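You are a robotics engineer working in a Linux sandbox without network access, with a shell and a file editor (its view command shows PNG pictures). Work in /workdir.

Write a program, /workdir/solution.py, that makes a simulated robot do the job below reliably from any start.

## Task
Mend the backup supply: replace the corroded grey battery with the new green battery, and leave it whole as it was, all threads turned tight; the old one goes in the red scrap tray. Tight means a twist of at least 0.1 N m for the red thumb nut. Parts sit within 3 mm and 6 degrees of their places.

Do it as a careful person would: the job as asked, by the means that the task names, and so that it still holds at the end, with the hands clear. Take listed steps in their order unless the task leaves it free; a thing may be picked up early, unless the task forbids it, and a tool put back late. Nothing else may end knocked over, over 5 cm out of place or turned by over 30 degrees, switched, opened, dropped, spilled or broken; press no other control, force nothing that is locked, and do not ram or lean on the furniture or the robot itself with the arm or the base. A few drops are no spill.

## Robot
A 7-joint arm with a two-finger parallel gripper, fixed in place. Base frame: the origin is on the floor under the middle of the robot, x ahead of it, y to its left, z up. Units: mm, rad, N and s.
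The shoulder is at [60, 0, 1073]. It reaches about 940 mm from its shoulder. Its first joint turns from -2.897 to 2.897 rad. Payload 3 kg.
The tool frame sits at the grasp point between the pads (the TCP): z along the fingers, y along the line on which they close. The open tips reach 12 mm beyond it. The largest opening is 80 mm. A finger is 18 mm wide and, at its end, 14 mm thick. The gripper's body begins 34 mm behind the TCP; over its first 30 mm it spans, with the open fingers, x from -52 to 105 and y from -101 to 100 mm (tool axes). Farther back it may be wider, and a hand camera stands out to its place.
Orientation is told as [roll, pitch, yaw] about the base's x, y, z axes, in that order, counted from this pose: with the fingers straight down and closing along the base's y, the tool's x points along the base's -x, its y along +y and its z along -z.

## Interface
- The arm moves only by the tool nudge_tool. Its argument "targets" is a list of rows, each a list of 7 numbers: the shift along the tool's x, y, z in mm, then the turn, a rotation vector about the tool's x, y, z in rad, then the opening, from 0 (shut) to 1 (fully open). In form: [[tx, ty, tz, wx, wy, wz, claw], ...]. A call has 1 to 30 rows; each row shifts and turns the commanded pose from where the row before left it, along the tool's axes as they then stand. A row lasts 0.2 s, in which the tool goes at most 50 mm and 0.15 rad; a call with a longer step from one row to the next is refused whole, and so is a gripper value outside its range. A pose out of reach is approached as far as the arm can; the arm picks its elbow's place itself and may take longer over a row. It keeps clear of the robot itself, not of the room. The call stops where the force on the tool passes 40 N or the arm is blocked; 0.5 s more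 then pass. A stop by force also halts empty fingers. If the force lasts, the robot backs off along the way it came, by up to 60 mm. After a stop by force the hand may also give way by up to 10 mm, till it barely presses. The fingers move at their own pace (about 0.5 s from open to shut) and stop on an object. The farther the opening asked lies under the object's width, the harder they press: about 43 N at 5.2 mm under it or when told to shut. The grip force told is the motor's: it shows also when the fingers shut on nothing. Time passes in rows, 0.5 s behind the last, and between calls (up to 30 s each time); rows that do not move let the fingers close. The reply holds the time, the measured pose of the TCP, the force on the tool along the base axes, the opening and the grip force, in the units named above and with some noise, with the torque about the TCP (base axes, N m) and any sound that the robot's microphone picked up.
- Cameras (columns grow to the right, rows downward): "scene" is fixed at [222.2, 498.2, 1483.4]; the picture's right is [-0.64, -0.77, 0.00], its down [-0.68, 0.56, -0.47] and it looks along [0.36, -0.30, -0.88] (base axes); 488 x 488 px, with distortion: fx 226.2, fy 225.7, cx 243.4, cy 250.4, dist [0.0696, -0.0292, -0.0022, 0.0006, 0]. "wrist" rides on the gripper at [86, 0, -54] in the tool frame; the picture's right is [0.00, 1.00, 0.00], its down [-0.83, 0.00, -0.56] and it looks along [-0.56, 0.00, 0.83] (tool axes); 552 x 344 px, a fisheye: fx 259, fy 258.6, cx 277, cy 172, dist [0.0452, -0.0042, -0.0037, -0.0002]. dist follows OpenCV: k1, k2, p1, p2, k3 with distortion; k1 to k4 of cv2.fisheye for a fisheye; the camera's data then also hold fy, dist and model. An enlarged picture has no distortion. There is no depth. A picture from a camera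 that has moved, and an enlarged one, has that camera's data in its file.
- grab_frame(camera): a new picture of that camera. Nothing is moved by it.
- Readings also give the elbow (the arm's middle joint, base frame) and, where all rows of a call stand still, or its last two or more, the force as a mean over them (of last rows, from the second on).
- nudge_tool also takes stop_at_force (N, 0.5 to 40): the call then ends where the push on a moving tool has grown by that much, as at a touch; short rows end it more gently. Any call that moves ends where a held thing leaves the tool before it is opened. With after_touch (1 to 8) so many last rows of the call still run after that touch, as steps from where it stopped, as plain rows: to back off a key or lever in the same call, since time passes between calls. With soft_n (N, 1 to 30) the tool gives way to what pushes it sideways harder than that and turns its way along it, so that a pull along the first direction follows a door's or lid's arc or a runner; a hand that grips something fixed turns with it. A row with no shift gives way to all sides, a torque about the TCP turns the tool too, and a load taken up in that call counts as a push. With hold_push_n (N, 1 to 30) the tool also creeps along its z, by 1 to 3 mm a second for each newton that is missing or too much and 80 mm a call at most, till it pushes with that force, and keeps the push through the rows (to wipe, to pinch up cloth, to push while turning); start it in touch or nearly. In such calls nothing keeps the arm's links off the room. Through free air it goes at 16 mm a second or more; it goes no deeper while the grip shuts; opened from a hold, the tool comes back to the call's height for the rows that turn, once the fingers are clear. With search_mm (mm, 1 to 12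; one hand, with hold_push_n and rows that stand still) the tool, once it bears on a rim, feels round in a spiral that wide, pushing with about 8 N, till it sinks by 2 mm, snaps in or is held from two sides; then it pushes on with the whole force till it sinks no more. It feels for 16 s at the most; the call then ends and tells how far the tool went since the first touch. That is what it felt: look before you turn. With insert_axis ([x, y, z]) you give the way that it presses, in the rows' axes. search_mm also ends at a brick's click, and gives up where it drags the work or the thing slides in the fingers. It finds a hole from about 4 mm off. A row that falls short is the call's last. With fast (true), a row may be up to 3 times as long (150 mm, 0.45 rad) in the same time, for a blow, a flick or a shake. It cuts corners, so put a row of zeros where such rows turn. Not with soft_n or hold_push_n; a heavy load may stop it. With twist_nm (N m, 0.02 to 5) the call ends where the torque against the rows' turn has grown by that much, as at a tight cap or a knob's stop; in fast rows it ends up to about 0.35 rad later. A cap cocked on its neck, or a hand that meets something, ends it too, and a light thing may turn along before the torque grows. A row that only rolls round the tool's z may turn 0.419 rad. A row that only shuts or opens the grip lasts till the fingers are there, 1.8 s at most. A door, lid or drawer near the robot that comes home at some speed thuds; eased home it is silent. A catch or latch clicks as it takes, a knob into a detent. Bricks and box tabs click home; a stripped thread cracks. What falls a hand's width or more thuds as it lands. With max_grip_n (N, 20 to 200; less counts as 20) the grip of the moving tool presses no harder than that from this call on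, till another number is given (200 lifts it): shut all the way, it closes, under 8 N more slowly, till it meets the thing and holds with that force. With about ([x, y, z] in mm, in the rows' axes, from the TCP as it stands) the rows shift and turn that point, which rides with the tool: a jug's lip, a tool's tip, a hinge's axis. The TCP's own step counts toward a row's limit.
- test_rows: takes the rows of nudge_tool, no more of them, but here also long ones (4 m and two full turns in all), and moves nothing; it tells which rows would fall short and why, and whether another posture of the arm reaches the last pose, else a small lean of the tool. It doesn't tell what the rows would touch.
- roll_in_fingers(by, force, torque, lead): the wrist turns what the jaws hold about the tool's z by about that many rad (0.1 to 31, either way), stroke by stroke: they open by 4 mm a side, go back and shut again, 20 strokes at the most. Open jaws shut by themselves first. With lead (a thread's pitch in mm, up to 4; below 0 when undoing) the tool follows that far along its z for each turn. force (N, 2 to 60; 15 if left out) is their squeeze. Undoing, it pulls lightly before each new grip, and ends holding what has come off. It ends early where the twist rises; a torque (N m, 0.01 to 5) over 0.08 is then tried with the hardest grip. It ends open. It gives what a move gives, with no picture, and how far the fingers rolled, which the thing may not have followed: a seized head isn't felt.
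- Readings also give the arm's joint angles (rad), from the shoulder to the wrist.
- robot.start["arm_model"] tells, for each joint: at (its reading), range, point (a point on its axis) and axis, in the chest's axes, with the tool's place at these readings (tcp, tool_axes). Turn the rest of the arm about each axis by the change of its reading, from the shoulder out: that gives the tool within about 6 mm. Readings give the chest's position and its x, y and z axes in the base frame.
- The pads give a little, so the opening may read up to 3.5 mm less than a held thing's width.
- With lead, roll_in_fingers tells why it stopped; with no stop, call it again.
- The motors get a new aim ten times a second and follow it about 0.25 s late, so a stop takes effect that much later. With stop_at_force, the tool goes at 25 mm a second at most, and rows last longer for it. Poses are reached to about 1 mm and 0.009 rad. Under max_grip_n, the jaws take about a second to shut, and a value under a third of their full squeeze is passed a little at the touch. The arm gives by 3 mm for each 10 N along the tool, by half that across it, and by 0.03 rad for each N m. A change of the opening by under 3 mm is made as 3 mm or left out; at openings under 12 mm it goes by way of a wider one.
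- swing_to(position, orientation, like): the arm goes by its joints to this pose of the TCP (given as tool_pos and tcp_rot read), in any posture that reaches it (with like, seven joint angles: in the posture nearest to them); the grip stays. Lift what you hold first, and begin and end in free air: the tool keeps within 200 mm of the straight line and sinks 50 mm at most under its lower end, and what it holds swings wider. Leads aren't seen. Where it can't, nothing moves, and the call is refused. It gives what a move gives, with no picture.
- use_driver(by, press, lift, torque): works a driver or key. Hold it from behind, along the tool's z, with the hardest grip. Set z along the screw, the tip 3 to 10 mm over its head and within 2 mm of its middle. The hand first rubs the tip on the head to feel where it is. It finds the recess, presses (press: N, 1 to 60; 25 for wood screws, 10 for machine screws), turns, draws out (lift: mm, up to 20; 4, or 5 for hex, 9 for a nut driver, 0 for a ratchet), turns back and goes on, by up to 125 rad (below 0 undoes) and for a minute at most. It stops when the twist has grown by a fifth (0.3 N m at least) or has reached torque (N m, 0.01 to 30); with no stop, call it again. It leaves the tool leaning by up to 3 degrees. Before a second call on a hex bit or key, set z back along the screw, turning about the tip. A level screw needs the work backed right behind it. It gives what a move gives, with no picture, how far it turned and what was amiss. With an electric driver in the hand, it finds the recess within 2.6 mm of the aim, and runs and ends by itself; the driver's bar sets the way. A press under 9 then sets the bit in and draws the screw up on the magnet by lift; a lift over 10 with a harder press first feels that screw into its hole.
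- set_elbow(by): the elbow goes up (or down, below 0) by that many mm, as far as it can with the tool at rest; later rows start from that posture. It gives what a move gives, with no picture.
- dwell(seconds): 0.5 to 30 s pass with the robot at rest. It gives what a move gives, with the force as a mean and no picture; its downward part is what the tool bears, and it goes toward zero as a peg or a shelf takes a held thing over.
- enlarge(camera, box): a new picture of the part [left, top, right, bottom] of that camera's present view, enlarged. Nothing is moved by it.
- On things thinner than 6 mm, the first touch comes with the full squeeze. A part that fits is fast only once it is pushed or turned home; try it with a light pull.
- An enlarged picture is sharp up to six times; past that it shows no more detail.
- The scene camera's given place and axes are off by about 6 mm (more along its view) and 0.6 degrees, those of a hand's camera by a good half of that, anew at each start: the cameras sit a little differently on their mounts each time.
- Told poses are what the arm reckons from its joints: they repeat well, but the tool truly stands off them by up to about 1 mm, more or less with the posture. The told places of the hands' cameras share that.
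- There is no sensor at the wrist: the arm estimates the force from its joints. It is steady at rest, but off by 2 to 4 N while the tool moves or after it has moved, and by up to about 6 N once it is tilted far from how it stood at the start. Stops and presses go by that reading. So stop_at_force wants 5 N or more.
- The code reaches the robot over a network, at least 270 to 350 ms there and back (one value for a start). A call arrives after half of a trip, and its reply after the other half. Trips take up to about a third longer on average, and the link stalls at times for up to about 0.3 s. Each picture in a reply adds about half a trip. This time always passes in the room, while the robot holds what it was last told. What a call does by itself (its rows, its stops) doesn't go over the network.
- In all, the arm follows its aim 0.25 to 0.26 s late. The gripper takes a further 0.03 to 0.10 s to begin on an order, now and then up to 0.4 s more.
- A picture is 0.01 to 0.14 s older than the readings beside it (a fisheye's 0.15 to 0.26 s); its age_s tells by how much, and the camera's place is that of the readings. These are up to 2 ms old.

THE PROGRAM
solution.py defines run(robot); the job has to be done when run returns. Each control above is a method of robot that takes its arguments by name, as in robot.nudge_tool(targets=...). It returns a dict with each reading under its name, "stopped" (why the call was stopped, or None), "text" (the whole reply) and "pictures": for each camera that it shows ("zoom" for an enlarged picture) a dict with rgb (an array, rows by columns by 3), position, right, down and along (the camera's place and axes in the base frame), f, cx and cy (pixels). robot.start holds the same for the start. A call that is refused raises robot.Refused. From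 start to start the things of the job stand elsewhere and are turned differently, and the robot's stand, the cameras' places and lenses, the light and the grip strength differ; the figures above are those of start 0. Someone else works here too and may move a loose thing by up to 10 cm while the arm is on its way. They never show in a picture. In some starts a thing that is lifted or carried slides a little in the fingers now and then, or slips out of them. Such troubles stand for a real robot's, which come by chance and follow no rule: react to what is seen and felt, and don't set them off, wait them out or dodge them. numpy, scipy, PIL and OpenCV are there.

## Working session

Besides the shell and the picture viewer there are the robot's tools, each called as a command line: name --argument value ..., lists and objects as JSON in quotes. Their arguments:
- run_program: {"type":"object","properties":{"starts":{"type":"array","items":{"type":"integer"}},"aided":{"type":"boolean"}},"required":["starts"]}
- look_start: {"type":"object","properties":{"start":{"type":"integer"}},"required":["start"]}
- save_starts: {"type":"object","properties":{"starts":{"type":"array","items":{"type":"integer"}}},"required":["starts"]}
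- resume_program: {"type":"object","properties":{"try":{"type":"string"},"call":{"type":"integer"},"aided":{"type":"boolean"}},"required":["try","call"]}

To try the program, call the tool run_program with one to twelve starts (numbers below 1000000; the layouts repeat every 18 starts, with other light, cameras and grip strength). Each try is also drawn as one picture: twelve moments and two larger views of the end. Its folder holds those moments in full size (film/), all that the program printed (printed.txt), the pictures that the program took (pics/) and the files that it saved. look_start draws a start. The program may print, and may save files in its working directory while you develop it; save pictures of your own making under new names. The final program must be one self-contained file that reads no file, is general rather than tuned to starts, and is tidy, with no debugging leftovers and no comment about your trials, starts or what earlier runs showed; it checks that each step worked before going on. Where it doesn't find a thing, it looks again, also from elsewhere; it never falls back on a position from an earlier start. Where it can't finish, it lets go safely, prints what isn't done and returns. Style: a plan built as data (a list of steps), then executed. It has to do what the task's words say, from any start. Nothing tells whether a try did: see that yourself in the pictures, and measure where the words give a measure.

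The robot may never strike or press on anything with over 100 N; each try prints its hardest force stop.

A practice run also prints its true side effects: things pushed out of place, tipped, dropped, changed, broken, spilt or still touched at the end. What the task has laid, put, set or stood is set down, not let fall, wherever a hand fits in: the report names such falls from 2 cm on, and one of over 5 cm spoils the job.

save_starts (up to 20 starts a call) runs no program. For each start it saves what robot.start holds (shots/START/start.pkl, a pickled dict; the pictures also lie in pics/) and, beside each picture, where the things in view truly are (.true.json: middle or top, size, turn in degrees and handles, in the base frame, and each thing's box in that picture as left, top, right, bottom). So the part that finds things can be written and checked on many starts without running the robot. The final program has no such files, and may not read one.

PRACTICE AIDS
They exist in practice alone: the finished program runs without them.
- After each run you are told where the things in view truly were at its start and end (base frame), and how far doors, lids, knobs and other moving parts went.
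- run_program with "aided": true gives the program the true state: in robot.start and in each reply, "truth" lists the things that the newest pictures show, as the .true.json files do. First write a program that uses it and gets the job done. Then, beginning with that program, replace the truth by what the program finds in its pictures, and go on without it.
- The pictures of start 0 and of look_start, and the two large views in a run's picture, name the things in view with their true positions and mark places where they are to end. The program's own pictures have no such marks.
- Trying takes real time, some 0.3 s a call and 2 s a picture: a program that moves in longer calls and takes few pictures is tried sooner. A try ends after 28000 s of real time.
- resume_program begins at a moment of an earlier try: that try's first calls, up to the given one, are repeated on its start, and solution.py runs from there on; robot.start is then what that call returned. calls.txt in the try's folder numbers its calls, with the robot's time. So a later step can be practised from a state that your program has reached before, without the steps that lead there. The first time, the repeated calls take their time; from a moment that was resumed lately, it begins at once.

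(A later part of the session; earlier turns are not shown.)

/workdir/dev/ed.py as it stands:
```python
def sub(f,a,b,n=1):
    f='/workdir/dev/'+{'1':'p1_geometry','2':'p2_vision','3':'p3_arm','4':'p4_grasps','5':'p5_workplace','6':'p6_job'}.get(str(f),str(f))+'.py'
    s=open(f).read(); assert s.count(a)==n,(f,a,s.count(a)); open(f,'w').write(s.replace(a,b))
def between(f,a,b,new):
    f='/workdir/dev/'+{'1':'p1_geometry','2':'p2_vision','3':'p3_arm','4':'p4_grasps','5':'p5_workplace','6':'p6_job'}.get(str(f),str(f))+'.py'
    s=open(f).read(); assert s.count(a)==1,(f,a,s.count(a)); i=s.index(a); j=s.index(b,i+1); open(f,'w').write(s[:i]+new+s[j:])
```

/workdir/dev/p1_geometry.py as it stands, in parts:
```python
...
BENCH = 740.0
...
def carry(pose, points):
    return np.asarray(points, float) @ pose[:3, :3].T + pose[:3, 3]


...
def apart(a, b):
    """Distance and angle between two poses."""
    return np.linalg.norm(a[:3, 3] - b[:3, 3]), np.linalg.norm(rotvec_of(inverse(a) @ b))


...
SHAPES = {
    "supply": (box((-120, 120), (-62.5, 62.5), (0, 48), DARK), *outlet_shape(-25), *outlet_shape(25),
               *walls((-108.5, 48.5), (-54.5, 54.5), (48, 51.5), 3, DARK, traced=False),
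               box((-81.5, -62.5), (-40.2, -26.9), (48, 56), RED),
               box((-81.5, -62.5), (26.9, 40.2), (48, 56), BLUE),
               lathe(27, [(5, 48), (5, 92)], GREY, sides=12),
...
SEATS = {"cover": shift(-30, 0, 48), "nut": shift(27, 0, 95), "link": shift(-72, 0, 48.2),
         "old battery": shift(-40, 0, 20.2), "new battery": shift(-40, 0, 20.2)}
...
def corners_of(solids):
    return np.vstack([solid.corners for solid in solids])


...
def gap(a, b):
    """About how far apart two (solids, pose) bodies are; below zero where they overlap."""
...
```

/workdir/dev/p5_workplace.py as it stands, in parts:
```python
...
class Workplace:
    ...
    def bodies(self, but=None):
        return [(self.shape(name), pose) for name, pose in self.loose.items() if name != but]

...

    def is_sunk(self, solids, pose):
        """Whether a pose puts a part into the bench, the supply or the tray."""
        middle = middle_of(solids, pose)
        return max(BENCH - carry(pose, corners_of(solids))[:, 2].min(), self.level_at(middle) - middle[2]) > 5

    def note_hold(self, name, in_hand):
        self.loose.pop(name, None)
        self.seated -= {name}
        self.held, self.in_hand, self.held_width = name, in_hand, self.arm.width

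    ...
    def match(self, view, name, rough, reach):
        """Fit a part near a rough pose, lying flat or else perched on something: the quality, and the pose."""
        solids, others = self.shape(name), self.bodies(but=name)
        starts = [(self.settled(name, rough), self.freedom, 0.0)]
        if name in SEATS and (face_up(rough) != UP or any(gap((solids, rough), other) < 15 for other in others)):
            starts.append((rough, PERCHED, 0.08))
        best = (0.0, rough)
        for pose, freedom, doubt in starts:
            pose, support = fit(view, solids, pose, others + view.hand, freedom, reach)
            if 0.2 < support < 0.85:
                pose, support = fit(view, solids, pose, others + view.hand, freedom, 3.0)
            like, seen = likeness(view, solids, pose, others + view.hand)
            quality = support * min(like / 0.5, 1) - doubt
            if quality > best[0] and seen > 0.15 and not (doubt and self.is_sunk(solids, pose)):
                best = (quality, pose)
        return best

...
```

```bash
cd /workdir && cat dev/p2_vision.py
```

```text
# ---------------------------------------------------------------- pictures

PAINT = np.array([[130, 160, 135], [52, 52, 54], [124, 130, 128], [205, 205, 195], [150, 38, 36],
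                  [38, 120, 58], [180, 140, 25], [48, 85, 150], [110, 110, 110]], float)
TINT_SPREAD = np.array([0.065, 0.13, 0.075, 0.08, 0.3, 0.24, 0.3, 0.25])
BRIGHTNESS = np.array([[70, 190], [0, 70], [62, 175], [165, 300], [25, 125], [28, 120], [50, 160], [45, 160]])
BLOOM = 0.23  # pixels by which a bright face spreads over a dark one


def tint_of(rgb):
    """Red and blue against green, whatever the brightness."""
    logs = np.log(rgb + 10)
    return logs[..., ::2] - logs[..., 1:2]


def level_of(rgb):
    return np.log(rgb.mean(-1, keepdims=True) + 10)


class View:
    """A picture with its camera. `mount` corrects the told camera pose, in the camera's axes."""

    def __init__(self, picture, mount=None):
        self.told = np.eye(4)
        axes = np.array([picture["right"], picture["down"], picture["along"]], float).T
        self.told[:3, :3] = Rotation.from_matrix(axes).as_matrix()
        self.told[:3, 3] = picture["position"]
        self.remount(np.eye(4) if mount is None else mount)
        self.focal = np.array([picture["f"], picture.get("fy", picture["f"])], float)
        self.centre = np.array([picture["cx"], picture["cy"]], float)
        self.fisheye = picture.get("model") == "fisheye"
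        self.dist = np.array(picture.get("dist", np.zeros(5)), float)
        self.raw = np.asarray(picture["rgb"], np.float32)
        self.height, self.width = self.raw.shape[:2]
        self.rgb = cv2.GaussianBlur(self.raw, (0, 0), 0.6)
        self.hand = []
        self.balance()

    def remount(self, mount):
        self.pose = self.told @ mount
        self.eye = self.pose[:3, 3]

    def distort(self, xy):
        r2 = np.minimum((xy ** 2).sum(-1, keepdims=True), 100.0 if self.fisheye else 3.0)
        if self.fisheye:
            radius = np.linalg.norm(xy, axis=-1, keepdims=True) + 1e-9
            theta = np.arctan(radius)
            return xy / radius * theta * np.polyval(np.r_[self.dist[3::-1], 1], theta ** 2)
        k1, k2, p1, p2, k3 = self.dist
        x, y = xy[..., :1], xy[..., 1:]
        skew = np.concatenate([2 * p1 * x * y + p2 * (r2 + 2 * x * x), p1 * (r2 + 2 * y * y) + 2 * p2 * x * y], -1)
        return xy * (1 + r2 * (k1 + r2 * (k2 + r2 * k3))) + skew

    def project(self, points):
        local = (points - self.eye) @ self.pose[:3, :3]
        xy = np.clip(local[..., :2] / np.maximum(local[..., 2:], 1e-3), -8, 8)
        return np.where(local[..., 2:] > 1, self.distort(xy) * self.focal + self.centre, -1000.0)

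    def rays(self, pixels):
        goal = (np.asarray(pixels, float) - self.centre) / self.focal
        if self.fisheye:
            radius = np.linalg.norm(goal, axis=-1, keepdims=True) + 1e-9
            theta = radius
            for _ in range(6):
                theta = radius / np.polyval(np.r_[self.dist[3::-1], 1], np.minimum(theta, 1.5) ** 2)
            local = np.concatenate([goal / radius * np.sin(theta), np.cos(theta)], -1)
        else:
            xy = goal
            for _ in range(12):
                xy = xy + 0.8 * (goal - self.distort(xy))
            local = np.concatenate([xy, np.ones_like(xy[..., :1])], -1)
        return unit(local) @ self.pose[:3, :3].T

    def inside(self, pixels, margin=2):
        ok = ((pixels >= margin) & (pixels <= np.array([self.width, self.height]) - 1 - margin)).all(-1)
        if self.fisheye:
            ok &= np.linalg.norm(pixels - self.centre, axis=-1) < 0.5 * self.width - margin
        return ok

    def sample(self, pixels):
        flat = pixels.reshape(len(pixels), -1, 2).astype(np.float32)
        colours = cv2.remap(self.rgb, flat, None, cv2.INTER_LINEAR, borderMode=cv2.BORDER_REPLICATE)
        return colours.reshape(*pixels.shape[:-1], 3)

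    def balance(self):
        """Take out exposure and colour cast, by the pale green of the bench."""
        pixels = np.mgrid[:self.width:4, :self.height:4].reshape(2, -1).T
        rays, rgb = self.rays(pixels), self.rgb[pixels[:, 1], pixels[:, 0]]
        spots = self.eye + rays * (BENCH - self.eye[2]) / np.minimum(rays[:, 2:], -1e-3)
        rgb = rgb[(np.linalg.norm(spots[:, :2], axis=1) < 1100) & (rgb[:, 1] > 70)]
        tint = tint_of(rgb)
        rgb = rgb[(tint.sum(1) < -0.2) & (tint.max(1) < -0.02) & (tint.min(1) > -0.45)]
        if len(rgb) > 150:
            self.rgb *= (PAINT[TABLE] / np.median(rgb, axis=0)).astype(np.float32)

    def colours(self, points):
        """How likely each colour is where these points are seen, and whether they are in sight."""
        pixels = self.project(points)
        rgb = self.sample(pixels)
        off = np.linalg.norm(tint_of(rgb)[..., None, :] - tint_of(PAINT[:UNKNOWN]), axis=-1) / TINT_SPREAD
        level = level_of(rgb)
        dim = (level - np.clip(level, *np.log(BRIGHTNESS.T + 10))) / 0.12
        likely = np.exp(-0.5 * (off ** 2 + dim ** 2))
        sight = self.inside(pixels)
        sight[sight] = cast(self.eye, unit(points[sight] - self.eye), self.hand)[3] < 0
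        return (likely / (likely.sum(-1, keepdims=True) + 0.03)).astype(np.float32), sight


def cast(origin, rays, bodies):
    """Trace rays through (solids, pose) bodies to the bench: depth, colour, upward normal, body."""
    depth = np.where(rays[:, 2] < -1e-3, (BENCH - origin[..., 2]) / np.minimum(rays[:, 2], -1e-3), 1e5)
    colour = np.where(depth < 1e5, TABLE, UNKNOWN)
    upward, owner = np.ones(len(rays)), np.full(len(rays), -1)
    for index, (solids, pose) in enumerate(bodies):
        start, along = carry(inverse(pose), origin), rays @ pose[:3, :3]
        for solid in solids:
            centre, radius = ball_of((solid,))
            close = np.flatnonzero((along @ (centre - start)) ** 2 > np.sum((centre - start) ** 2) - radius ** 2)
            t, normal = solid.hit(start, along[close])
            nearer = t < depth[close]
            hits = close[nearer]
            depth[hits], colour[hits], owner[hits] = t[nearer], solid.colour, index
            upward[hits] = normal[nearer] @ pose[2, :3]
    return depth, colour, upward, owner


# ---------------------------------------------------------------- measuring by edges

class Outline:
    """The edges of a body that a view should show, and where the picture has them."""

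    def __init__(self, view, solids, pose, others):
        self.view = view
        edges = np.vstack([solid.edges for solid in solids if solid.traced])
        toward = carry(inverse(pose), view.eye) - edges[:, :3]
        front_a, front_b = (toward * edges[:, 6:9]).sum(1) > 0, (toward * edges[:, 9:]).sum(1) > 0
        sharp = (edges[:, 6:9] * edges[:, 9:]).sum(1) < 0.5
        traced = (front_a != front_b) | (front_a & front_b & sharp)
        edges = edges[traced]
        points = carry(pose, edges[:, :3])
        pixels = view.project(points)
        _, spaced = np.unique(np.floor(pixels / 2.5), axis=0, return_index=True)
        keep = spaced[view.inside(pixels[spaced], 4)]
        edges, points, pixels = edges[keep], points[keep], pixels[keep]
        tangent = unit(view.project(points + 0.2 * edges[:, 3:6] @ pose[:3, :3].T) - pixels)
        normal = tangent[:, ::-1] * [1, -1]
        rays = np.vstack([unit(points - view.eye), view.rays(pixels - 2 * normal), view.rays(pixels + 2 * normal)])
        depth, colour, upward, owner = (a.reshape(3, -1) for a in cast(view.eye, rays, [(solids, pose)] + others))
        distance = np.linalg.norm(points - view.eye, axis=1)
        shade = PAINT[colour] * (0.62 + 0.38 * np.clip(upward, 0, 1))[..., None]
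        tint, level = tint_of(PAINT[colour[2]]) - tint_of(PAINT[colour[1]]), level_of(shade[2]) - level_of(shade[1])
        crease = (front_a & front_b)[traced][keep] & (colour[1] != DARK)
        same_light = (owner[1:] == 0).all(0) & (np.abs(upward[1] - upward[2]) < 0.05)
        level = np.where((crease | same_light)[:, None], level, level - np.clip(level, -0.45, 0.45))
        step = np.c_[2 * tint, level]
        hidden = (depth[0] < distance - 0.6) | ((owner[1:] > 0) & (depth[1:] < distance - 3)).any(0)
        keep = ~hidden & (np.linalg.norm(step, axis=1) > 0.2) & (colour[1:] != UNKNOWN).all(0)
        self.points, self.normal, self.step = edges[keep, :3], normal[keep], step[keep]
        self.scale = view.focal[0] / distance[keep]

    def search(self, pose, reach):
        """Look along each edge's normal, `reach` mm either way, for the expected change of colour."""
        self.pixels = self.view.project(carry(pose, self.points))
        self.found = np.zeros(len(self.points), bool)
        if not len(self.points):
            return
        span = np.clip(reach * self.scale, 2.0, 20.0)[:, None]
        offsets = np.arange(-span.max() - 2, span.max() + 2.01, 0.5)
        line = self.pixels[:, None] + offsets[:, None] * self.normal[:, None]
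        side = self.normal[:, None, ::-1] * [1, -1]
        profile = sum(self.view.sample(line + k * side) for k in (-1, 0, 1)) / 3
        offsets, size = offsets[3:-3], np.linalg.norm(profile[:, 4:-2] - profile[:, 2:-4], axis=2)
        look = np.concatenate([2 * tint_of(profile), level_of(profile)], -1)
        share = ((look[:, 6:] - look[:, :-6]) * self.step[:, None]).sum(2) / (self.step ** 2).sum(1, keepdims=True)
        peak = (size > np.roll(size, 1, 1)) & (size >= np.roll(size, -1, 1)) & (np.abs(offsets) < span)
        merit = peak * (share > 0.15) * (size > 2.5) * np.minimum(share, 0.6) * np.exp(-(offsets / span) ** 2)
        rows, best = np.arange(len(size)), np.clip(merit.argmax(1), 1, size.shape[1] - 2)
        a, b, c = (size[rows, best + k] for k in (-1, 0, 1))
        offset = offsets[best] + 0.25 * np.clip((a - c) / np.minimum(a - 2 * b + c, -1e-6), -1, 1)
        offset += BLOOM * np.clip(self.step[:, 2], -1, 1)
        self.pixels = self.pixels + offset[:, None] * self.normal
        self.found = merit.max(1) > 0
        self.weight = self.found * np.clip(b / 15, 0.2, 1)

    def misses(self, pose):
        return ((self.view.project(carry(pose, self.points)) - self.pixels) * self.normal).sum(1)

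    def support(self, pose):
        """The share of the expected edges that lie where the pose puts them."""
        return float(np.mean(self.found & (np.abs(self.misses(pose)) < 1.0))) if len(self.points) else 0.0


def solve(misses, weight, start, sigma, width):
    """Robust least squares, with a normal prior of the given sigma about zero."""
    x = start.copy()
    for _ in range(3):
        r = misses(x)
        slope = np.array([(misses(x + 1e-3 * d) - r) / 1e-3 for d in np.diag(sigma)]).T
        w = 0.5 * weight / (1 + (r / width) ** 2) ** 2
        normal = slope.T @ (slope * w[:, None]) + np.eye(len(x))
        x -= sigma * np.linalg.solve(normal, slope.T @ (w * r) + x / sigma)
    return x


def fit(view, solids, pose, others, sigma, reach=4.0, axes=None):
    """Refine a pose on a picture; `sigma` is its freedom along and about `axes`, upright by default."""
    x, sigma = np.zeros(6), np.array(sigma, float)
    axes = frame(middle_of(solids, pose)) if axes is None else axes

    def moved(x):
        return axes @ frame(x[:3], x[3:]) @ inverse(axes) @ pose

    for share in (1.0, 1.0, 0.5, 0.25, 0.0):
        outline = Outline(view, solids, moved(x), others)
        outline.search(moved(x), share * reach)
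        if outline.found.sum() < 12:
            return pose, 0.0
        width = max(0.8, 0.7 * share * reach * np.median(outline.scale))
        x = solve(lambda x: outline.misses(moved(x)), outline.weight, x, sigma, width)
    return moved(x), outline.support(moved(x))


def reconcile(outlines, rough):
    """The camera mount and the pose on the bench that make several views of one body agree."""
    x, sigma = np.zeros(9), np.array([4, 4, 10, 0.006, 0.006, 0.006, 20, 20, 0.1])

    def place(x):
        for outline in outlines:
            outline.view.remount(frame(x[:3], x[3:6]))
        return standing(*(x[6:] + [*rough[:2, 3], heading(rough)]))

    def misses(x):
        pose = place(x)
        return np.concatenate([outline.misses(pose) for outline in outlines])

    for width in (30, 8, 2, 0.8, 0.8):
        x = solve(misses, np.concatenate([outline.weight for outline in outlines]), x, sigma, width)
    return frame(x[:3], x[3:6]), place(x)


# ---------------------------------------------------------------- finding by colour

def lattice(centre, cell, count):
    """A level square of points, `count` cells to each side of the centre."""
    steps = np.arange(-count, count + 1) * cell
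    return np.stack(np.meshgrid(centre[0] + steps, centre[1] + steps, centre[2], indexing="ij"), -1)[:, :, 0]


def stencil(view, solids, pose, cell, others=()):
    """A level lattice through a body, and the weight of each colour that should be seen at its points."""
    centre, radius = ball_of(solids)
    points = lattice(carry(pose, centre), cell, int(1.15 * radius / cell) + 4)
    rays = unit(points - view.eye).reshape(-1, 3)
    _, colour, _, owner = (a.reshape(points.shape[:2]) for a in cast(view.eye, rays, [(solids, pose), *others]))
    around = ndimage.binary_dilation(owner == 0, iterations=3) & (owner < 0)
    masks = np.stack([around] + [(owner == 0) & (colour == k) for k in range(1, UNKNOWN)], -1)
    weights = masks / np.sqrt(masks.sum((0, 1)) + 5)
    return points, (weights / max(weights.sum(), 1e-6)).astype(np.float32)


def likeness(view, solids, pose, others):
    """How well the colours fit a body at this pose, and the share of it that is in sight."""
    points, weights = stencil(view, solids, pose, ball_of(solids)[1] / 22, others)
    colours, sight = view.colours(points)
    seen = weights[sight].sum()
    return float((weights * colours)[sight].sum() / max(seen, 1e-6)), float(seen)


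def levels_on(view, face, spots, bodies):
    """The brightness at these spots of a face; None where they are hidden or seen too much aslant."""
    points = carry(face, spots)
    rays, pixels = unit(points - view.eye), view.project(points)
    open_to_view = cast(view.eye, rays, bodies)[0] > np.linalg.norm(points - view.eye, axis=1) - 1.5
    if -rays[0] @ face[:3, 2] < 0.35 or not (open_to_view & view.inside(pixels)).all():
        return None
    return level_of(view.sample(pixels))[:, 0]


def sign_of_hole(view, mouth, bodies):
    """Above zero where a picture shows a dark hole at this pose, below where it shows none, zero if it is hidden."""
    angles = np.arange(8) * np.pi / 4
    level = levels_on(view, mouth, [(0, 0, 0), *zip(5.5 * np.cos(angles), 5.5 * np.sin(angles), np.zeros(8))], bodies)
    return 0.0 if level is None else max(np.median(level[1:]) - level[0], 0) - 0.25


def sign_of_label(view, face, bodies):
    """Above zero by how well a picture shows the link's label at this pose."""
    spots = lattice((0, 0, 0), 0.25, 29)[:, 13:-13]
    level = levels_on(view, face, spots.reshape(-1, 3), bodies)
    if level is None:
        return 0.0
    label = np.ones((53, 21), np.float32)
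    cv2.polylines(label, [np.round(4 * np.fliplr(strokes) + (10, 26)).astype(np.int32) for strokes in LABEL], False, 0)
    label = cv2.GaussianBlur(label, (0, 0), 1.6)
    return max(cv2.matchTemplate(level.reshape(spots.shape[:2]), label, cv2.TM_CCOEFF_NORMED).max() - 0.45, 0)


def unexplained(view, points, known):
    """The colours at a lattice's points; those that the known bodies account for count as bench."""
    colours, sight = view.colours(points)
    expected = cast(view.eye, unit(points - view.eye).reshape(-1, 3), known)[1].reshape(*sight.shape, 1)
    explained = ndimage.maximum_filter(expected == np.arange(UNKNOWN), (3, 3, 1))
    explained[..., TABLE] = True
    background = (colours * explained).sum(-1)
    colours[explained] = 0
    colours[..., TABLE] = background
    return colours, sight


def seeds(view, solids, rest, around, radius, known):
    """Places where a blob of the body's colours and size lies by itself."""
    centre, size = ball_of(solids)
    cell = max(size / 7, radius / 110)
    points = lattice((*around[:2], carry(rest, centre)[2]), cell, int((radius + size) / cell))
    colours, sight = unexplained(view, points, known)
    colours *= sight[..., None]
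    own = colours[..., sorted({solid.colour for solid in solids} - {UNKNOWN})]
    own = np.prod([ndimage.gaussian_filter(layer, 0.4 * size / cell) + 0.02 for layer in own.transpose(2, 0, 1)], 0)
    bench = ndimage.gaussian_filter(colours[..., TABLE], 1.1 * size / cell)
    merit = own * bench ** 2 * (np.linalg.norm(points[..., :2] - around[:2], axis=-1) < radius)
    peaks = (merit == ndimage.maximum_filter(merit, int(size / cell) + 1)) & (merit > 0.02 * merit.max())
    return points[peaks][np.argsort(-merit[peaks])[:5]]


def candidates(view, solids, rest, around, radius, known=()):
    """Scores and rough poses of a body that lies as `rest` does but is turned and shifted, best first."""
    centre, size = ball_of(solids)
    cell, found = size / 16, []
    for seed in seeds(view, solids, rest, around, radius, known):
        colours, sight = unexplained(view, lattice(seed, cell, int(1.15 * size / cell) + 16), known)
        colours[~sight] = 0.4
        poses, scores = [], []
        for yaw in np.arange(36) * np.pi / 18:
            pose = turn(z=yaw) @ rest
            pose[:2, 3] += seed[:2] - carry(pose, centre)[:2]
            weights = stencil(view, solids, pose, cell)[1]
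            score = sum(cv2.matchTemplate(colours[..., k], weights[..., k], cv2.TM_CCORR)
                        for k in np.flatnonzero(weights.any((0, 1))))
            best = np.array(np.unravel_index(score.argmax(), score.shape))
            poses.append(shift(*(best - len(score) // 2) * cell) @ pose)
            scores.append(score.max())
        peaks = np.flatnonzero(scores == ndimage.maximum_filter1d(scores, 7, mode="wrap"))
        found += [(scores[k], poses[k]) for k in peaks]
    return sorted(found, key=lambda entry: -entry[0])
```

```bash
cd /workdir && cat dev/p3_arm.py dev/p4_grasps.py; cat dev/respot.py; cat dev/spotstats.py; cat dev/drops.py dev/drops_link.py
```

```text
# ---------------------------------------------------------------- the arm

def lean_and_yaw(tool):
    """Split a tool pose into its lean from straight down (a rotation vector) and its yaw."""
    lean = unit(np.cross([0, 0, -1], tool[:3, 2])) * np.arccos(np.clip(-tool[2, 2], -1, 1))
    return lean, heading(turn(*-lean) @ tool @ DOWN)


def angle_about(axis, start, end):
    return np.arctan2(axis @ np.cross(start, end), start @ end)


class Arm:
    UPPER, FORE, BEND, WRIST_BACK, WRIST_IN = 326.6, 392.8, 0.212, 207.0, 88.0

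    def __init__(self, robot):
        self.robot, self.reading, self.heard = robot, robot.start, ""
        model = robot.start["arm_model"]
        self.shoulder = np.add(robot.start["chest position"], model["point"][1])
        self.roll_middle, self.roll_half = np.mean(model["range"][6]), np.ptp(model["range"][6]) / 2
        self.full_stretch = self.UPPER + self.FORE
        self.opening = min(self.width, 80)

    def call(self, control, **arguments):
        try:
            reply = getattr(self.robot, control)(**arguments)
        except self.robot.Refused as refusal:
            raise Trouble(f"{control} was refused: {refusal}") from refusal
        if "tool_pos" in reply:
            self.reading = reply
        self.heard += str(reply.get("heard", ""))
        return reply

    @property
    def pose(self):
        return frame(self.reading["tool_pos"], Rotation.from_euler("xyz", self.reading["tcp_rot"]).as_rotvec()) @ DOWN

    @property
    def width(self):
        return self.reading["width"]

    @property
    def roll(self):
        return self.reading["joint angles"][6] - self.roll_middle

    def bearing(self, point):
        return np.arctan2(point[1] - self.shoulder[1], point[0] - self.shoulder[0])

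    def posture(self, tool):
        """The stretch from shoulder to wrist, and the wrist's twist, flex and roll, with the elbow straight up."""
        axis = tool[:3, 2]
        flange = tool[:3, 3] - self.WRIST_BACK * axis - self.shoulder
        hinge = unit(np.cross(UP, flange))
        for _ in range(5):
            wrist = flange - self.WRIST_IN * np.cross(axis, hinge)
            stretch, across = np.linalg.norm(wrist), unit(np.cross(UP, wrist))
            cosine = (stretch ** 2 + self.FORE ** 2 - self.UPPER ** 2) / (2 * stretch * self.FORE)
            dip = np.arccos(np.clip(cosine, -1, 1)) + self.BEND
            forearm = (np.cos(dip) * wrist + np.sin(dip) * np.cross(across, wrist)) / stretch
            normal = np.cross(forearm, axis)
            hinge = unit(normal * np.sign(normal @ across) + 0.02 * across)
        return (stretch, angle_about(forearm, across, hinge), angle_about(hinge, forearm, axis),
                wrap(angle_about(axis, hinge, tool[:3, 1]) - self.roll_middle))

    def strain(self, tool):
        """How near a pose is to the arm's limits: 0 well inside them, inf beyond."""
        stretch, twist, flex, roll = self.posture(tool)
        spare, spare_roll = min(self.full_stretch - stretch, stretch - 230), self.roll_half - abs(roll)
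        if spare < 3 or spare_roll < 0.2 or flex < -0.4:
            return np.inf
        return max(30 - spare, 0) / 8 + 6 * max(0.6 - spare_roll, 0) + 2 * max(0.5 - flex, 0) + twist ** 2 + twist ** 4

    def within_reach(self, tool):
        """The pose, drawn toward the shoulder as far as it overstretches the arm."""
        outward = unit((tool[:3, 3] - self.WRIST_BACK * tool[:3, 2] - self.shoulder) * [1, 1, 0])
        return shift(*-outward * 1.1 * max(self.posture(tool)[0] - self.full_stretch + 3, 0)) @ tool

    def path(self, goal, pace, eased=True):
        """Poses along a straight line, at most `pace` apart, turning the way that the last joint allows."""
        start = self.pose
        (lean, yaw), (end_lean, end_yaw) = lean_and_yaw(start), lean_and_yaw(goal)
        swing = wrap(end_yaw - yaw)
        if abs(swing) > 0.3:
            rough = wrap(self.bearing(goal[:3, 3]) - self.bearing(start[:3, 3])) + self.roll - self.posture(goal)[3]
            swing = rough + wrap(swing - rough)
        way = goal[:3, 3] - start[:3, 3]
        count = max(np.linalg.norm(way) / pace, (abs(swing) + np.linalg.norm(end_lean - lean)) / 0.14, 0.5)
        count = int(np.ceil(count * (1.5 if eased else 1)))
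        legs = int(np.ceil(count / 30))
        leg, part = np.divmod(np.linspace(0, legs, legs * int(np.ceil(count / legs)) + 1), 1)
        return [frame(start[:3, 3] + share * way, lean + share * (end_lean - lean)) @ turn(z=yaw + share * swing) @ DOWN
                for share in (leg + (part ** 2 * (3 - 2 * part) if eased else part))[1:] / legs]

    def follow(self, poses, **options):
        """Go through these poses at the present opening; tells whether the arm was stopped."""
        rows = []
        for start, end in zip([self.pose] + poses, poses):
            (distance, angle), step = apart(start, end), inverse(start) @ end
            parts = int(max(distance / 49, angle / 0.149)) + 1
            rows += [[*step[:3, 3] / parts, *rotvec_of(step) / parts, self.opening / 80]] * parts
        for chunk in np.array_split(rows, int(np.ceil(len(rows) / 30))):
            reply = self.call("nudge_tool", targets=chunk.tolist(), **options)
            if "left the tool" in (reply["stopped"] or ""):
                raise Trouble("the part has slipped out of the fingers")
            if reply["stopped"]:
                return True
            for why in (str(reply[key]) for key in reply if "out of reach" in key):
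                self.full_stretch -= 4 * ("stretched" in why)
                raise OutOfReach("the pose is out of reach")
        return False

    def go(self, poses):
        if self.follow(poses):
            raise Trouble(f"the move was stopped: {self.reading['stopped']}")

    def move(self, goal, pace):
        self.go(self.path(goal, pace))

    def trim(self, goal, point=(0, 0, 0)):
        """Take out what is left of the way to a pose, as it shows at this point of the tool."""
        for _ in range(3):
            error = carry(goal, point) - carry(self.pose, point)
            if apart(self.pose, goal)[1] > 0.018:
                self.move(goal, pace=10.0)
            elif np.linalg.norm(error * [1, 1, 0.5]) > 0.55:
                self.move(shift(*0.6 * error) @ self.pose, pace=10.0)

    def feel(self, goal, force=8.0, pace=5.0):
        """Go slowly toward a pose; tells whether something was touched on the way."""
        return self.follow(self.path(goal, pace, eased=False), stop_at_force=force)

    def press(self, force, rows):
        """Stand still and push along the fingers, giving way sideways."""
        self.follow([self.pose] * rows, hold_push_n=force, soft_n=3)

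    def feel_round(self):
        """Push down and feel round in a spiral till the held part sinks."""
        self.follow([self.pose] * 5, hold_push_n=9, search_mm=4, insert_axis=(-self.pose[2, :3]).tolist())

    def grip(self, opening):
        self.opening = min(opening, 80)
        self.follow([self.pose])

    def twirl(self, by, force, **options):
        """Turn what is between the fingers along its thread; tells why that stopped and how far it went."""
        reply = self.call("roll_in_fingers", by=by, lead=float(np.copysign(PITCH, by)), force=force, **options)
        self.opening = 0 if reply["finger_force"] > 5 else min(reply["width"], 80)
        return reply["stopped"] or "", abs(reply["fingers rolled"])

    def mind_elbow(self):
        """Bring the elbow back up where it has sagged to one side."""
        if abs(self.reading["joint angles"][2]) > 0.3:
            with contextlib.suppress(Trouble):
                self.call("set_elbow", by=150)


# ---------------------------------------------------------------- ways to hold the parts

Grasp = collections.namedtuple("Grasp", "tool width cost")  # the tool's pose is in the part's frame
SLACK = 18  # how much wider than a part the fingers open


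def from_above(width, height, yaw, cost=0.0, lean=0.0, along=0.0):
    """A grasp of an upright part; a lean raises the camera's side of the hand."""
    return Grasp(shift(along, 0, height) @ turn(z=yaw) @ DOWN @ turn(y=lean), width, cost)


WELL_GRASPS = [from_above(43, 46, np.pi, 3 * abs(lean - 0.3), lean) for lean in (0.2, 0.3, 0.4)]
USUAL_GRASPS = {
    "nut": [from_above(18, 15, k * np.pi / 6) for k in range(12)],
    "cover": [from_above(16, 62, np.pi, along=-3), from_above(16, 62, 0, cost=3, along=-3)],
    "link": [from_above(18, 39, np.pi / 2), from_above(18, 39, -np.pi / 2)],
    "old battery": WELL_GRASPS + [from_above(43, 46, np.pi, cost=1.2, lean=0.5, along=-10)],
    "new battery": WELL_GRASPS,
}
# How far a part may sit off a usual grasp, sideways and in angle.
PLAY = {"nut": (2.5, 0.08), "cover": (10, 0.2), "link": (8, 0.12), "old battery": (15, 0.3), "new battery": (12, 0.2)}

# For a part that lies badly: where and across which axis it can be pinched, and how far the TCP stays short of there.
Pinch = collections.namedtuple("Pinch", "centre axis width short cost")
BATTERY_PINCHES = [Pinch((x, 0, 26), axis, width, short, abs(x) / 5)
                   for x in (0, -25, 25) for axis, width, short in ((Y, 43, 17), (UP, 52, 14))]
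PINCHES = {
    "nut": [Pinch((0, 0, 7.5), X, 18, 7.5, 0), Pinch((0, 0, 7.5), Y, 18, 7.5, 0), Pinch((0, 0, 7.5), UP, 15, 9, 0)],
    "cover": [Pinch((-8, 0, 56), Y, 16, 7, 0), Pinch((-8, 0, 56), X, 51, 7, 1),
              *(Pinch((0, y, 12), Y, 3, 3, 3) for y in (-49.5, 49.5)),
              *(Pinch((x, 0, 12), X, 3, 3, 4) for x in (-73.5, 73.5))],
    "link": [Pinch((0, 0, 34), X, 18, 5, 0), *(Pinch((0, y, 34), UP, 14, 8, 0.6) for y in (-12, 12)),
             *(pinch for y in (-34, 34) for pinch in (Pinch((0, y, 20), X, 17, 3, 1.7), Pinch((0, y, 15), Y, 11, 8, 3),
                                                      Pinch((0, y, 20.5), UP, 41, 8, 4)))],
    "old battery": BATTERY_PINCHES,
    "new battery": BATTERY_PINCHES,
}
TIPPED = {"nut": (0, 0.2, -0.2, 0.35, -0.35, 0.5, -0.5)}  # set down so far off level, a part still falls flat


def open_hand(width):
    return hand_shape(round(width + SLACK))


def bench_cost(name, grasp, up):
    """The cost of a grasp while this direction of the part points up: lean, and the hand's nearness to the bench."""
    lean = np.arccos(np.clip(-grasp.tool[:3, 2] @ up, -1, 1))
    room = (carry(grasp.tool, corners_of(open_hand(grasp.width))) @ up).min() - (corners_of(SHAPES[name]) @ up).min()
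    return 2 * lean ** 2 + max(2.5 - room, 0) if lean < 1.4 and room > -1 else np.inf


def rests(name, grasp):
    """The ways to set a part on the bench in this grasp: cost, face up, and direction that points up."""
    for tip in TIPPED.get(name, (0,)):
        for face, up in zip(FACES, carry(turn(*tip * grasp.tool[:3, 1]), FACES)):
            cost = 8 * tip ** 2 + bench_cost(name, grasp, up)
            if cost < np.inf:
                yield cost, face, up


@functools.lru_cache(maxsize=None)
def pinches(name):
    """Grasps from all round each pinch, as far as the hand stays clear of the part."""
    found = []
    for (centre, axis, width, short, cost), sign, k in itertools.product(PINCHES[name], (1, -1), range(60)):
        across = inverse(upended(sign * np.array(axis))) @ turn(x=np.pi / 2)
        tool = shift(*centre) @ across @ turn(y=k * np.pi / 30) @ shift(z=-short)
        if gap((open_hand(width), tool), (SHAPES[name], np.eye(4))) > 2:
            found.append(Grasp(tool, width, cost))
    return found


@functools.lru_cache(maxsize=None)
def turns_needed(name):
    """By the face that is up: how often a part has to be picked up and set down till it stands upright."""
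    joined = [{face for _, face, _ in rests(name, grasp)} for grasp in pinches(name)]
    needed = {UP: 0}
    for count in (1, 2, 3):
        needed = {**{face: count for faces in joined if faces & set(needed) for face in faces}, **needed}
    return needed


def best_rest(name, grasp):
    """The cost and the pose on the bench that leave a part in this grasp nearest to upright."""
    cost, up = cheapest((cost + (0 if face == UP else 20 * turns_needed(name).get(face, 5)), up)
                        for cost, face, up in rests(name, grasp))
    return cost, None if up is None else resting(SHAPES[name], upended(up))


def other_grasps(name, pose, roll=0.0):
    """(cost, grasp) options for a part at any pose, by how directly they bring it upright."""
    rolled = [grasp._replace(tool=grasp.tool @ turn(x=angle)) for grasp in pinches(name) for angle in {roll, -roll}]
    options = [(grasp.cost + bench_cost(name, grasp, pose[2, :3]), grasp) for grasp in rolled]
    return [(cost + best_rest(name, grasp)[0], grasp) for cost, grasp in options if cost < np.inf]
"""respot.py RUN.START:name:k,k,... : run spot again on logged pictures; last = as logged, or from picture k0 with k<k0"""
exec(open('/workdir/dev/lib.py').read())
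import pickle,time
N={'nut':'red thumb nut','cover':'battery cover','link':'yellow battery link','old battery':'corroded grey battery','new battery':'new green battery'}
def respot(d,name,k,k0=None,verbose=False):
    v,b,dd=rec(d,k); w=Workplace(None)
    st=(rec(d,k0)[2] if k0 else dd)['before']
    for key,val in st.items(): setattr(w,key,val)
    w.loose=dict(w.loose); w.confirmed=set(st['confirmed']) if k0 is None else set()
    t=[x for x in dd['truth'] or [] if x['name']==N[name]]
    def err(p): return 'err %.1f tilt %.0f/%s yaw %.0f'%(np.linalg.norm(middle_of(SHAPES[name],p)-t[0]['centre']),np.degrees(tilt_of(p)),t[0]['tilt'],np.degrees(wrap(heading(p)-np.radians(t[0]['yaw'])))) if t else ''
    best=[0]; m=w.match
    def mm(view,name,rough,reach):
        r=m(view,name,rough,reach); best[0]=max(best[0],r[0])
        if verbose: print('     %.1f q %.2f'%(reach,r[0]),err(r[1]))
        return r
    w.match=mm; t0=time.process_time(); ok=w.spot(v,name,None,260. if k0 else 140.)
    print(d[-11:],k,name,ok,'q %.2f'%best[0],err(w.loose[name]) if ok else '','(%.0fs)'%(time.process_time()-t0),flush=True)
if __name__=='__main__':
    for a in sys.argv[1:]:
        run,name,ks=a.split(':'); r,s=run.split('.')
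        for k in ks.split(','):
            vb=k.endswith('v'); k=k.rstrip('v').split('<')
            respot('/workdir/runs/%03d_start%s'%(int(r),s),name,int(k[0]),int(k[1]) if k[1:] else None,vb)
"""For every accepted spot of a loose part in drop runs: is it right, and what evidence was there?"""
exec(open('/workdir/dev/lib.py').read())
import glob,re,pickle
N={'nut':'red thumb nut','cover':'battery cover','link':'yellow battery link','old battery':'corroded grey battery','new battery':'new green battery'}
R=[]
for d in sorted(glob.glob('/workdir/runs/02[89]_*')+glob.glob('/workdir/runs/03[15]_*')):
    L=open(d+'/log.txt').read().splitlines(); pic=None; ks=[]
    for l in L:
        m=re.search(r'picture (\d+) wrist',l)
        if m: pic=int(m.group(1))
        m=re.search(r'match (nut|cover|link|old battery|new battery) reach',l)
        if m and (pic,m[1]) not in ks: ks.append((pic,m[1]))
    for k,name in ks:
        v,b,dd=rec(d,k)
        if name not in b or dd['after']['held']==name or name in dd['before']['loose'] and np.allclose(dd['before']['loose'][name],b[name][1],atol=1e-9): continue
        s,p=b[name]; others=[x for n,x in b.items() if n!=name and n!=dd['after']['held']]
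        t=[x for x in dd['truth'] or [] if x['name']==N[name]]
        err=np.linalg.norm(middle_of(s,p)-t[0]['centre']) if t else 999
        o=Outline(v,s,p,others+v.hand); o.search(p,0); good=(o.found&(np.abs(o.misses(p))<1)) if len(o.points) else np.zeros(0,bool)
        like,seen=likeness(v,s,p,others+v.hand)
        length=(good*2.5/o.scale).sum()/ball_of(s)[1] if len(good) else 0
        lift=min([carry(p,corners_of(s))[:,2].min()-BENCH]+[gap((s,p),x) for x in others])
        R.append((d[-11:],k,name,err,o.support(p),good.sum(),length,like,seen,lift,t[0]['tilt'] if t else -1))
pickle.dump(R,open('/tmp/spotstats.pkl','wb'))
for name in N:
    A=np.array([r[3:] for r in R if r[2]==name and r[3]<5]); print(name,len(A),'sup good len like seen lift'); print(np.percentile(A[:,1:7],[0,1,5,50,95,100],axis=0).round(2))
for r in R:
    if r[3]>=5: print(r[:3],np.round(r[3:],2).tolist())

# ================================================================ DEV ONLY: lets go of parts on purpose, to practise recovery
_D = dict(rng=None, plan=None, count=collections.Counter(), odds={'nut': 0.8, 'link': 0.8, 'cover': 0.6, 'old battery': 0.7, 'new battery': 0.7})
_go = Arm.go
def _go_drop(self, poses):
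    job = _S['job']; w = job.work
    if _D['rng'] is None: _D['rng'] = np.random.default_rng(int(abs(self.robot.start['tool_pos'][1]) * 1000 + self.robot.start['pictures']['wrist']['rgb'].sum() % 1000))
    rng = _D['rng']; key = (w.held, _S.get('title'))
    length = np.linalg.norm(poses[-1][:3, 3] - self.pose[:3, 3]); flat = np.linalg.norm(poses[-1][:2, 3] - self.pose[:2, 3])
    if not w.held or length < 50 or len(poses) < 5 or _D['count'][key] or rng.random() > _D['odds'][w.held] * (1 if flat > 70 else 0.25):
        return _go(self, poses)
    _D['count'][key] += 1
    k = int(rng.integers(1, len(poses)))
    if k > 20: _go(self, poses[:k - 10]); poses = poses[k - 10:]; k = 10
    poses = (poses + [poses[-1]] * 3)[:k + 3]
    steps = [inverse(a) @ b for a, b in zip([self.pose] + poses, poses)]
    rows = [[*s[:3, 3], *rotvec_of(s), 0 if i < k - 1 else (self.width + 14) / 80] for i, s in enumerate(steps)]
    _log(f'>>  DROP {w.held} at {_p(poses[k] @ w.in_hand)} in supply {_p(inverse(w.loose["supply"]) @ poses[k] @ w.in_hand)}')
    self.call('nudge_tool', targets=np.array(rows).tolist())
    self.grip(0)
    raise Trouble('the part has slipped out of the fingers')
Arm.go = _go_drop

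# ================================================================ DEV ONLY: lets go of parts on purpose, to practise recovery
_D = dict(rng=None, plan=None, count=collections.Counter(), odds={'nut': 0.3, 'link': 1.0, 'cover': 0.2, 'old battery': 0.9, 'new battery': 0.2})
_go = Arm.go
def _go_drop(self, poses):
    job = _S['job']; w = job.work
    if _D['rng'] is None: _D['rng'] = np.random.default_rng(int(abs(self.robot.start['tool_pos'][1]) * 1000 + self.robot.start['pictures']['wrist']['rgb'].sum() % 1000))
    rng = _D['rng']; key = (w.held, _S.get('title'))
    length = np.linalg.norm(poses[-1][:3, 3] - self.pose[:3, 3]); flat = np.linalg.norm(poses[-1][:2, 3] - self.pose[:2, 3])
    if not w.held or length < 50 or len(poses) < 5 or _D['count'][key] or rng.random() > _D['odds'][w.held] * (1 if flat > 70 else 0.25):
        return _go(self, poses)
    _D['count'][key] += 1
    k = int(rng.integers(1, len(poses)))
    if k > 20: _go(self, poses[:k - 10]); poses = poses[k - 10:]; k = 10
    poses = (poses + [poses[-1]] * 3)[:k + 3]
    steps = [inverse(a) @ b for a, b in zip([self.pose] + poses, poses)]
    rows = [[*s[:3, 3], *rotvec_of(s), 0 if i < k - 1 else (self.width + 14) / 80] for i, s in enumerate(steps)]
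    _log(f'>>  DROP {w.held} at {_p(poses[k] @ w.in_hand)} in supply {_p(inverse(w.loose["supply"]) @ poses[k] @ w.in_hand)}')
    self.call('nudge_tool', targets=np.array(rows).tolist())
    self.grip(0)
    raise Trouble('the part has slipped out of the fingers')
Arm.go = _go_drop
```

```bash
cd /workdir && rm -rf dev_bak_035 && cp -r dev dev_bak_035 && cat dev/lib.py dev/ed.py dev/instrument.py | head -190; timeout 500 python3 dev/respot.py "35.79:cover:70,55,57,54<54" "35.77:cover:62,64,65"
```

```text
import glob as _g
for _f in sorted(_g.glob('/workdir/dev/p[0-9]_*.py')): exec(compile(open(_f).read(), _f, 'exec'))
exec(open('/workdir/dev/tools.py').read())
def overlay(view, bodies, k=2, which=None, rot=True):
    im = cv2.resize(np.clip(view.raw,0,255).astype(np.uint8), None, fx=k, fy=k, interpolation=cv2.INTER_CUBIC)
    for i,(s,p) in enumerate(bodies):
        if which is not None and i not in which: continue
        o = Outline(view, s, p, bodies[:i]+bodies[i+1:]); px = view.project(carry(p,o.points)); o.search(p,0)
        good = o.found & (np.abs(o.misses(p))<1) if len(px) else []
        for q,g in zip(px,good):
            x,y = np.round((q+0.5)*k-0.5).astype(int); im[y,x] = (0,255,255) if g else (255,0,255); im[y,min(x+1,im.shape[1]-1)] = im[y,x]
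    return np.ascontiguousarray(im[::-1,::-1]) if rot else im
def rectify(view, pose, xr, yr, k=6, tick=5):
    xs=np.arange(xr[0],xr[1],1/k); ys=np.arange(yr[1],yr[0],-1/k)
    P=np.stack([*np.meshgrid(xs,ys),np.zeros((len(ys),len(xs)))],-1)
    im=cv2.remap(view.raw, view.project(carry(pose,P)).astype(np.float32), None, cv2.INTER_CUBIC)
    im=(255*(np.clip(im,0,255)/255)**0.75).astype(np.uint8)
    for x in range(int(np.ceil(xr[0]/tick))*tick,xr[1],tick):
        c=int(round((x-xr[0])*k)); im[::4,c]=(255,255,0)
        if x%(2*tick)==0: cv2.putText(im,str(x),(c+1,10),0,0.35,(0,255,255),1)
    for y in range(int(np.ceil(yr[0]/tick))*tick+tick,yr[1],tick):
        c=int(round((yr[1]-y)*k)); im[c,::4]=(255,255,0)
        if y%(2*tick)==0: cv2.putText(im,str(y),(1,c-1),0,0.35,(0,255,255),1)
    return im
def rec(run, k):
    d = load(glob.glob(f'/workdir/runs/{run:03d}_*')[0] + f'/v{k:03d}') if isinstance(run,int) else load(run+f'/v{k:03d}')
    d['picture']['rgb'] = cv2.imdecode(d['picture']['png'], cv2.IMREAD_COLOR); st = d['after']
    v = View(d['picture'], st['mount'] if d['cam'] == 'wrist' else None)
    bodies = {n: (assembly(st['seated']) if n == 'supply' else SHAPES[n], p) for n, p in st['loose'].items()}
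    if d['cam'] == 'wrist': v.hand = [(finger_shape(round(d['width'])), d['tool'])]
    if st['held']: bodies[st['held']] = (SHAPES[st['held']], d['tool'] @ st['in_hand'])
    return v, bodies, d
def sub(f,a,b,n=1):
    f='/workdir/dev/'+{'1':'p1_geometry','2':'p2_vision','3':'p3_arm','4':'p4_grasps','5':'p5_workplace','6':'p6_job'}.get(str(f),str(f))+'.py'
    s=open(f).read(); assert s.count(a)==n,(f,a,s.count(a)); open(f,'w').write(s.replace(a,b))
def between(f,a,b,new):
    f='/workdir/dev/'+{'1':'p1_geometry','2':'p2_vision','3':'p3_arm','4':'p4_grasps','5':'p5_workplace','6':'p6_job'}.get(str(f),str(f))+'.py'
    s=open(f).read(); assert s.count(a)==1,(f,a,s.count(a)); i=s.index(a); j=s.index(b,i+1); open(f,'w').write(s[:i]+new+s[j:])


# ================================================================ DEV ONLY: logging
import pickle as _pk, time as _tm, traceback as _tb, warnings as _w
_w.simplefilter('ignore'); np.set_printoptions(suppress=True)
_L = open('log.txt', 'w'); _S = dict(n=0, pic=0, truth={}, job=None, t=0)
def _log(*a):
    _L.write(" ".join(map(str, a)) + "\n"); _L.flush()
def _p(P):
    if P is None: return 'None'
    return '[%.1f %.1f %.1f|%.1f %.1f %.1f]' % (*P[:3, 3], *np.degrees(Rotation.from_matrix(P[:3, :3]).as_euler('xyz')))
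_NAMES = {'small backup supply': 'supply', 'new green battery': 'new battery', 'battery cover': 'cover', 'red thumb nut': 'nut',
          'corroded grey battery': 'old battery', 'red scrap tray': 'tray'}
def _state():
    w = _S['job'].work
    return {k: (dict(v) if isinstance(v, dict) else v) for k, v in vars(w).items() if k not in ('arm', 'cells', 'bare', 'seen')}
_call = Arm.call
def _logged(self, control, **a):
    r = _call(self, control, **a); _S['n'] += 1; _S['t'] = r.get('t', _S['t'])
    d = {k: v for k, v in a.items() if k != 'targets'}
    if 'targets' in a: d['n'] = len(a['targets']); d['sum'] = np.round(np.sum(a['targets'], 0)[:6], 2).tolist(); d['o'] = round(a['targets'][-1][6] * 80)
    st = r.get('stopped'); st = 'TOUCH' if st and 'changed by as much' in st else st
    ex = {k: v for k, v in r.items() if k not in ('text', 'truth', 'pictures', 'chest position', 'chest axes', 'elbow', 'joint angles', 'stopped', 't', 'tool_pos', 'tcp_rot', 'ft_force', 'moment', 'width', 'finger_force') and 'allow' not in k and control != 'set_elbow' and not (k.startswith('stopped in') and st == 'TOUCH')}
    if control != 'grab_frame':
        _log(f"  #{_S['n']} t{_S['t']} {control[:5]} {d} -> {r.get('tool_pos')} {r.get('tcp_rot')} F{r.get('ft_force')} M{r.get('moment')} w{r.get('width')} j357 {np.round(r.get('joint angles', [0]*7), 2)[2::2].tolist()}", st or '', ex or '')
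    for x in r.get('truth') or []:
        nm = _NAMES.get(x['name'], 'link' if 'link' in x['name'] or 'plug' in x['name'] else None)
        if nm and r.get('pictures'): _S['truth'][nm] = dict(x, at=_S['n'])
    for cam, pic in (r.get('pictures') or {}).items():
        _S['pic'] += 1; _log(f"  #{_S['n']} picture {_S['pic']} {cam}")
        q = dict(pic); q['png'] = cv2.imencode('.png', q.pop('rgb'))[1]
        _S['last'] = dict(picture=q, cam=cam, tool=self.pose, width=self.width, before=_state(), truth=r.get('truth'), call=_S['n'])
        _dump()
    return r
def _dump():
    _S['last']['after'] = _state(); _pk.dump(_S['last'], open('v%03d.pkl' % _S['pic'], 'wb'))
Arm.call = _logged
def _err(name, P):
    x = _S['truth'].get(name)
    if not x or x['at'] != _S['n']: return ''
    c = x.get('centre', x.get('top')); e = carry(P, ball_of(SHAPES[name])[0]) - c
    return 'err %.1f %.1f %.1f yaw %.1f tilt %s' % (*e, np.degrees(wrap(heading(P) - np.radians(x['yaw']))), x.get('tilt'))
def _wrap(cls, name, after):
    f = getattr(cls, name)
    def g(self, *a, **k):
        t = _tm.process_time(); r = f(self, *a, **k); after(self, r, _tm.process_time() - t, *a, **k); return r
    setattr(cls, name, g)
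_fit = fit
def _sups(): return '/'.join('%.0f' % (100 * x) for x in _S.pop('sups', []))
_wrap(Workplace, 'match', lambda s, r, t, v, name, pose, reach, *a, **k: _log(f"      match {name} reach {reach} q {r[0]:.2f} sups {_sups()} {_p(r[1])} moved {apart(pose, r[1])[0]:.2f} {_err(name, r[1])} ({t:.1f}s)"))
_wrap(Workplace, 'spot', lambda s, r, t, v, name, *a, **k: (_dump(), t > 3 or not r) [1] and _log(f'      spot {name} {r} {_p(s.loose.get(name))} ({t:.1f}s)'))
_wrap(Job, 'choose_grasp', lambda s, r, t, name: _log(f'      grasp {name} {_p(r.tool @ DOWN)} w{r.width} posture {np.round(s.arm.posture(s.work.pose(name) @ r.tool), 2)} ({t:.1f}s)'))
_wrap(Workplace, 'measure_held', lambda s, r, t, *a: (_log(f"      held {s.held} seen {s.held_is_seen} sups {_sups()} tool in part {_p(inverse(s.in_hand) @ DOWN)} {_err(s.held, s.pose(s.held))}"), _dump()))
_wrap(Workplace, 'calibrate', lambda s, r, t: (_log('      mount', _p(s.mount), 'supply', _p(s.loose['supply']), _err('supply', s.loose['supply'])), _dump()))
def _map(s, r, t, *a):
    roof, room = s.maps(); im = np.dstack([np.clip(roof - BENCH, 0, 255), np.clip(room * 2, 0, 255), 255 * (room > 0)]).astype(np.uint8)
    im[cell_of(carry(r, corners_of(SHAPES[s.held])))] = (255, 255, 255); cv2.imwrite('map%03d.png' % _S['n'], im)
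    _log(f"      parking {s.held} {_p(r)} room {room[cell_of(r[:3, 3])]:.0f} ({t:.1f}s)")
_wrap(Workplace, 'parking', _map)
_wrap(Job, 'land', lambda s, r, t, *a, **k: _log(f"      landed {r:.2f} over"))
def _fit_log(view, solids, pose, others, sigma, *a, **k):
    r = _fit(view, solids, pose, others, sigma, *a, **k); _S.setdefault('sups', []).append(r[1])
    if sigma is IN_SEAT: _log(f"      in seat {_p(inverse(pose) @ r[0])} sup {_sups()}")
    return r
fit = _fit_log
_init = Job.__init__
def _job_init(self, robot):
    _init(self, robot); _S['job'] = self
Job.__init__ = _job_init
def _step(title, f):
    def g(job, *a):
        _S['title'] = title; _log(f"== {title} (call {_S['n']}, t {_S['t']})")
        _pk.dump(dict(_state(), bare=job.work.bare.astype(np.float16), seen=job.work.seen.astype(np.float16), opening=job.arm.opening), open('state%03d.pkl' % _S['n'], 'wb'))
        try: return f(job, *a)
        except Exception as e:
            _log('!! ', repr(e)); _log(''.join(_tb.format_exc().splitlines(True)[-8:]) if not isinstance(e, Trouble) else ''); raise
    return g
def _logged_step(st): return st._replace(action=_step(st.title, st.action), detour=[_logged_step(x) for x in st.detour])
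PLAN = [_logged_step(st) for st in PLAN]
_print = print
def print(*a): _print(*a); _log('>> ', *a)
035_start79 70 cover True q 0.89 err 211.9 tilt 119/9 yaw 164 (45s)
035_start79 55 cover True q 0.88 err 55.2 tilt 90/9 yaw 1 (52s)
035_start79 57 cover True q 0.92 err 155.7 tilt 85/9 yaw 78 (43s)
035_start79 54 cover True q 0.71 err 18.0 tilt 5/9 yaw -2 (49s)
035_start77 62 cover True q 0.77 err 1421.3 tilt 110/157 yaw 54 (22s)
035_start77 64 cover True q 0.73 err 1322.5 tilt 0/157 yaw 43 (8s)
035_start77 65 cover True q 0.92 err 1469.0 tilt 120/157 yaw -31 (32s)
```

```bash
cd /workdir && cat > /tmp/e1.py <<'EOF'
exec(open('/workdir/dev/ed.py').read())
between(5,"    def is_sunk(self","    def note_hold(",'''    def oddness(self, name, pose):
        """How much it speaks against a pose that it has a part afloat, or sunk into something."""
        height = carry(pose, corners_of(SHAPES[name]))[:, 2].min() - BENCH
        nearest = min((gap((SHAPES[name], pose), other) for other in self.bodies(but=name)), default=np.inf)
        return max(min(height, nearest) - 3, -height - 3, -nearest - (28 if "battery" in name else 8), 0) / 30

''')
sub(5,'''            quality = support * min(like / 0.5, 1) - doubt
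            if quality > best[0] and seen > 0.15 and not (doubt and self.is_sunk(solids, pose)):
                best = (quality, pose)
''','''            quality = support * min(like / 0.5, 1) - doubt - (self.oddness(name, pose) if name in SEATS else 0)
            has_jumped = name in SEATS and name in self.loose and apart(pose, self.loose[name])[0] > 8
            if quality > best[0] and seen > (0.6 if has_jumped else 0.15):
                best = (quality, pose)
''')
EOF
python3 /tmp/e1.py && (timeout 560 python3 dev/respot.py "35.79:cover:70,55,57,54<54" & timeout 560 python3 dev/respot.py "35.77:cover:62,64,65" "35.79:cover:56,58,59"; wait)
```

```text
035_start79 70 cover True q 0.90 err 0.5 tilt 9/9 yaw 0 (0s)
035_start79 55 cover True q 0.90 err 0.4 tilt 10/9 yaw 0 (1s)
035_start77 62 cover False q 0.35  (21s)
035_start77 64 cover True q 0.73 err 1322.5 tilt 0/157 yaw 43 (8s)
035_start79 57 cover True q 0.90 err 0.5 tilt 9/9 yaw 0 (34s)
035_start79 54 cover True q 0.75 err 0.7 tilt 9/9 yaw 0 (1s)
035_start77 65 cover False q 0.23  (29s)
035_start79 56 cover True q 0.86 err 0.3 tilt 9/9 yaw 0 (11s)
035_start79 58 cover True q 0.75 err 0.6 tilt 9/9 yaw 0 (12s)
035_start79 59 cover False q 0.57  (13s)
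```

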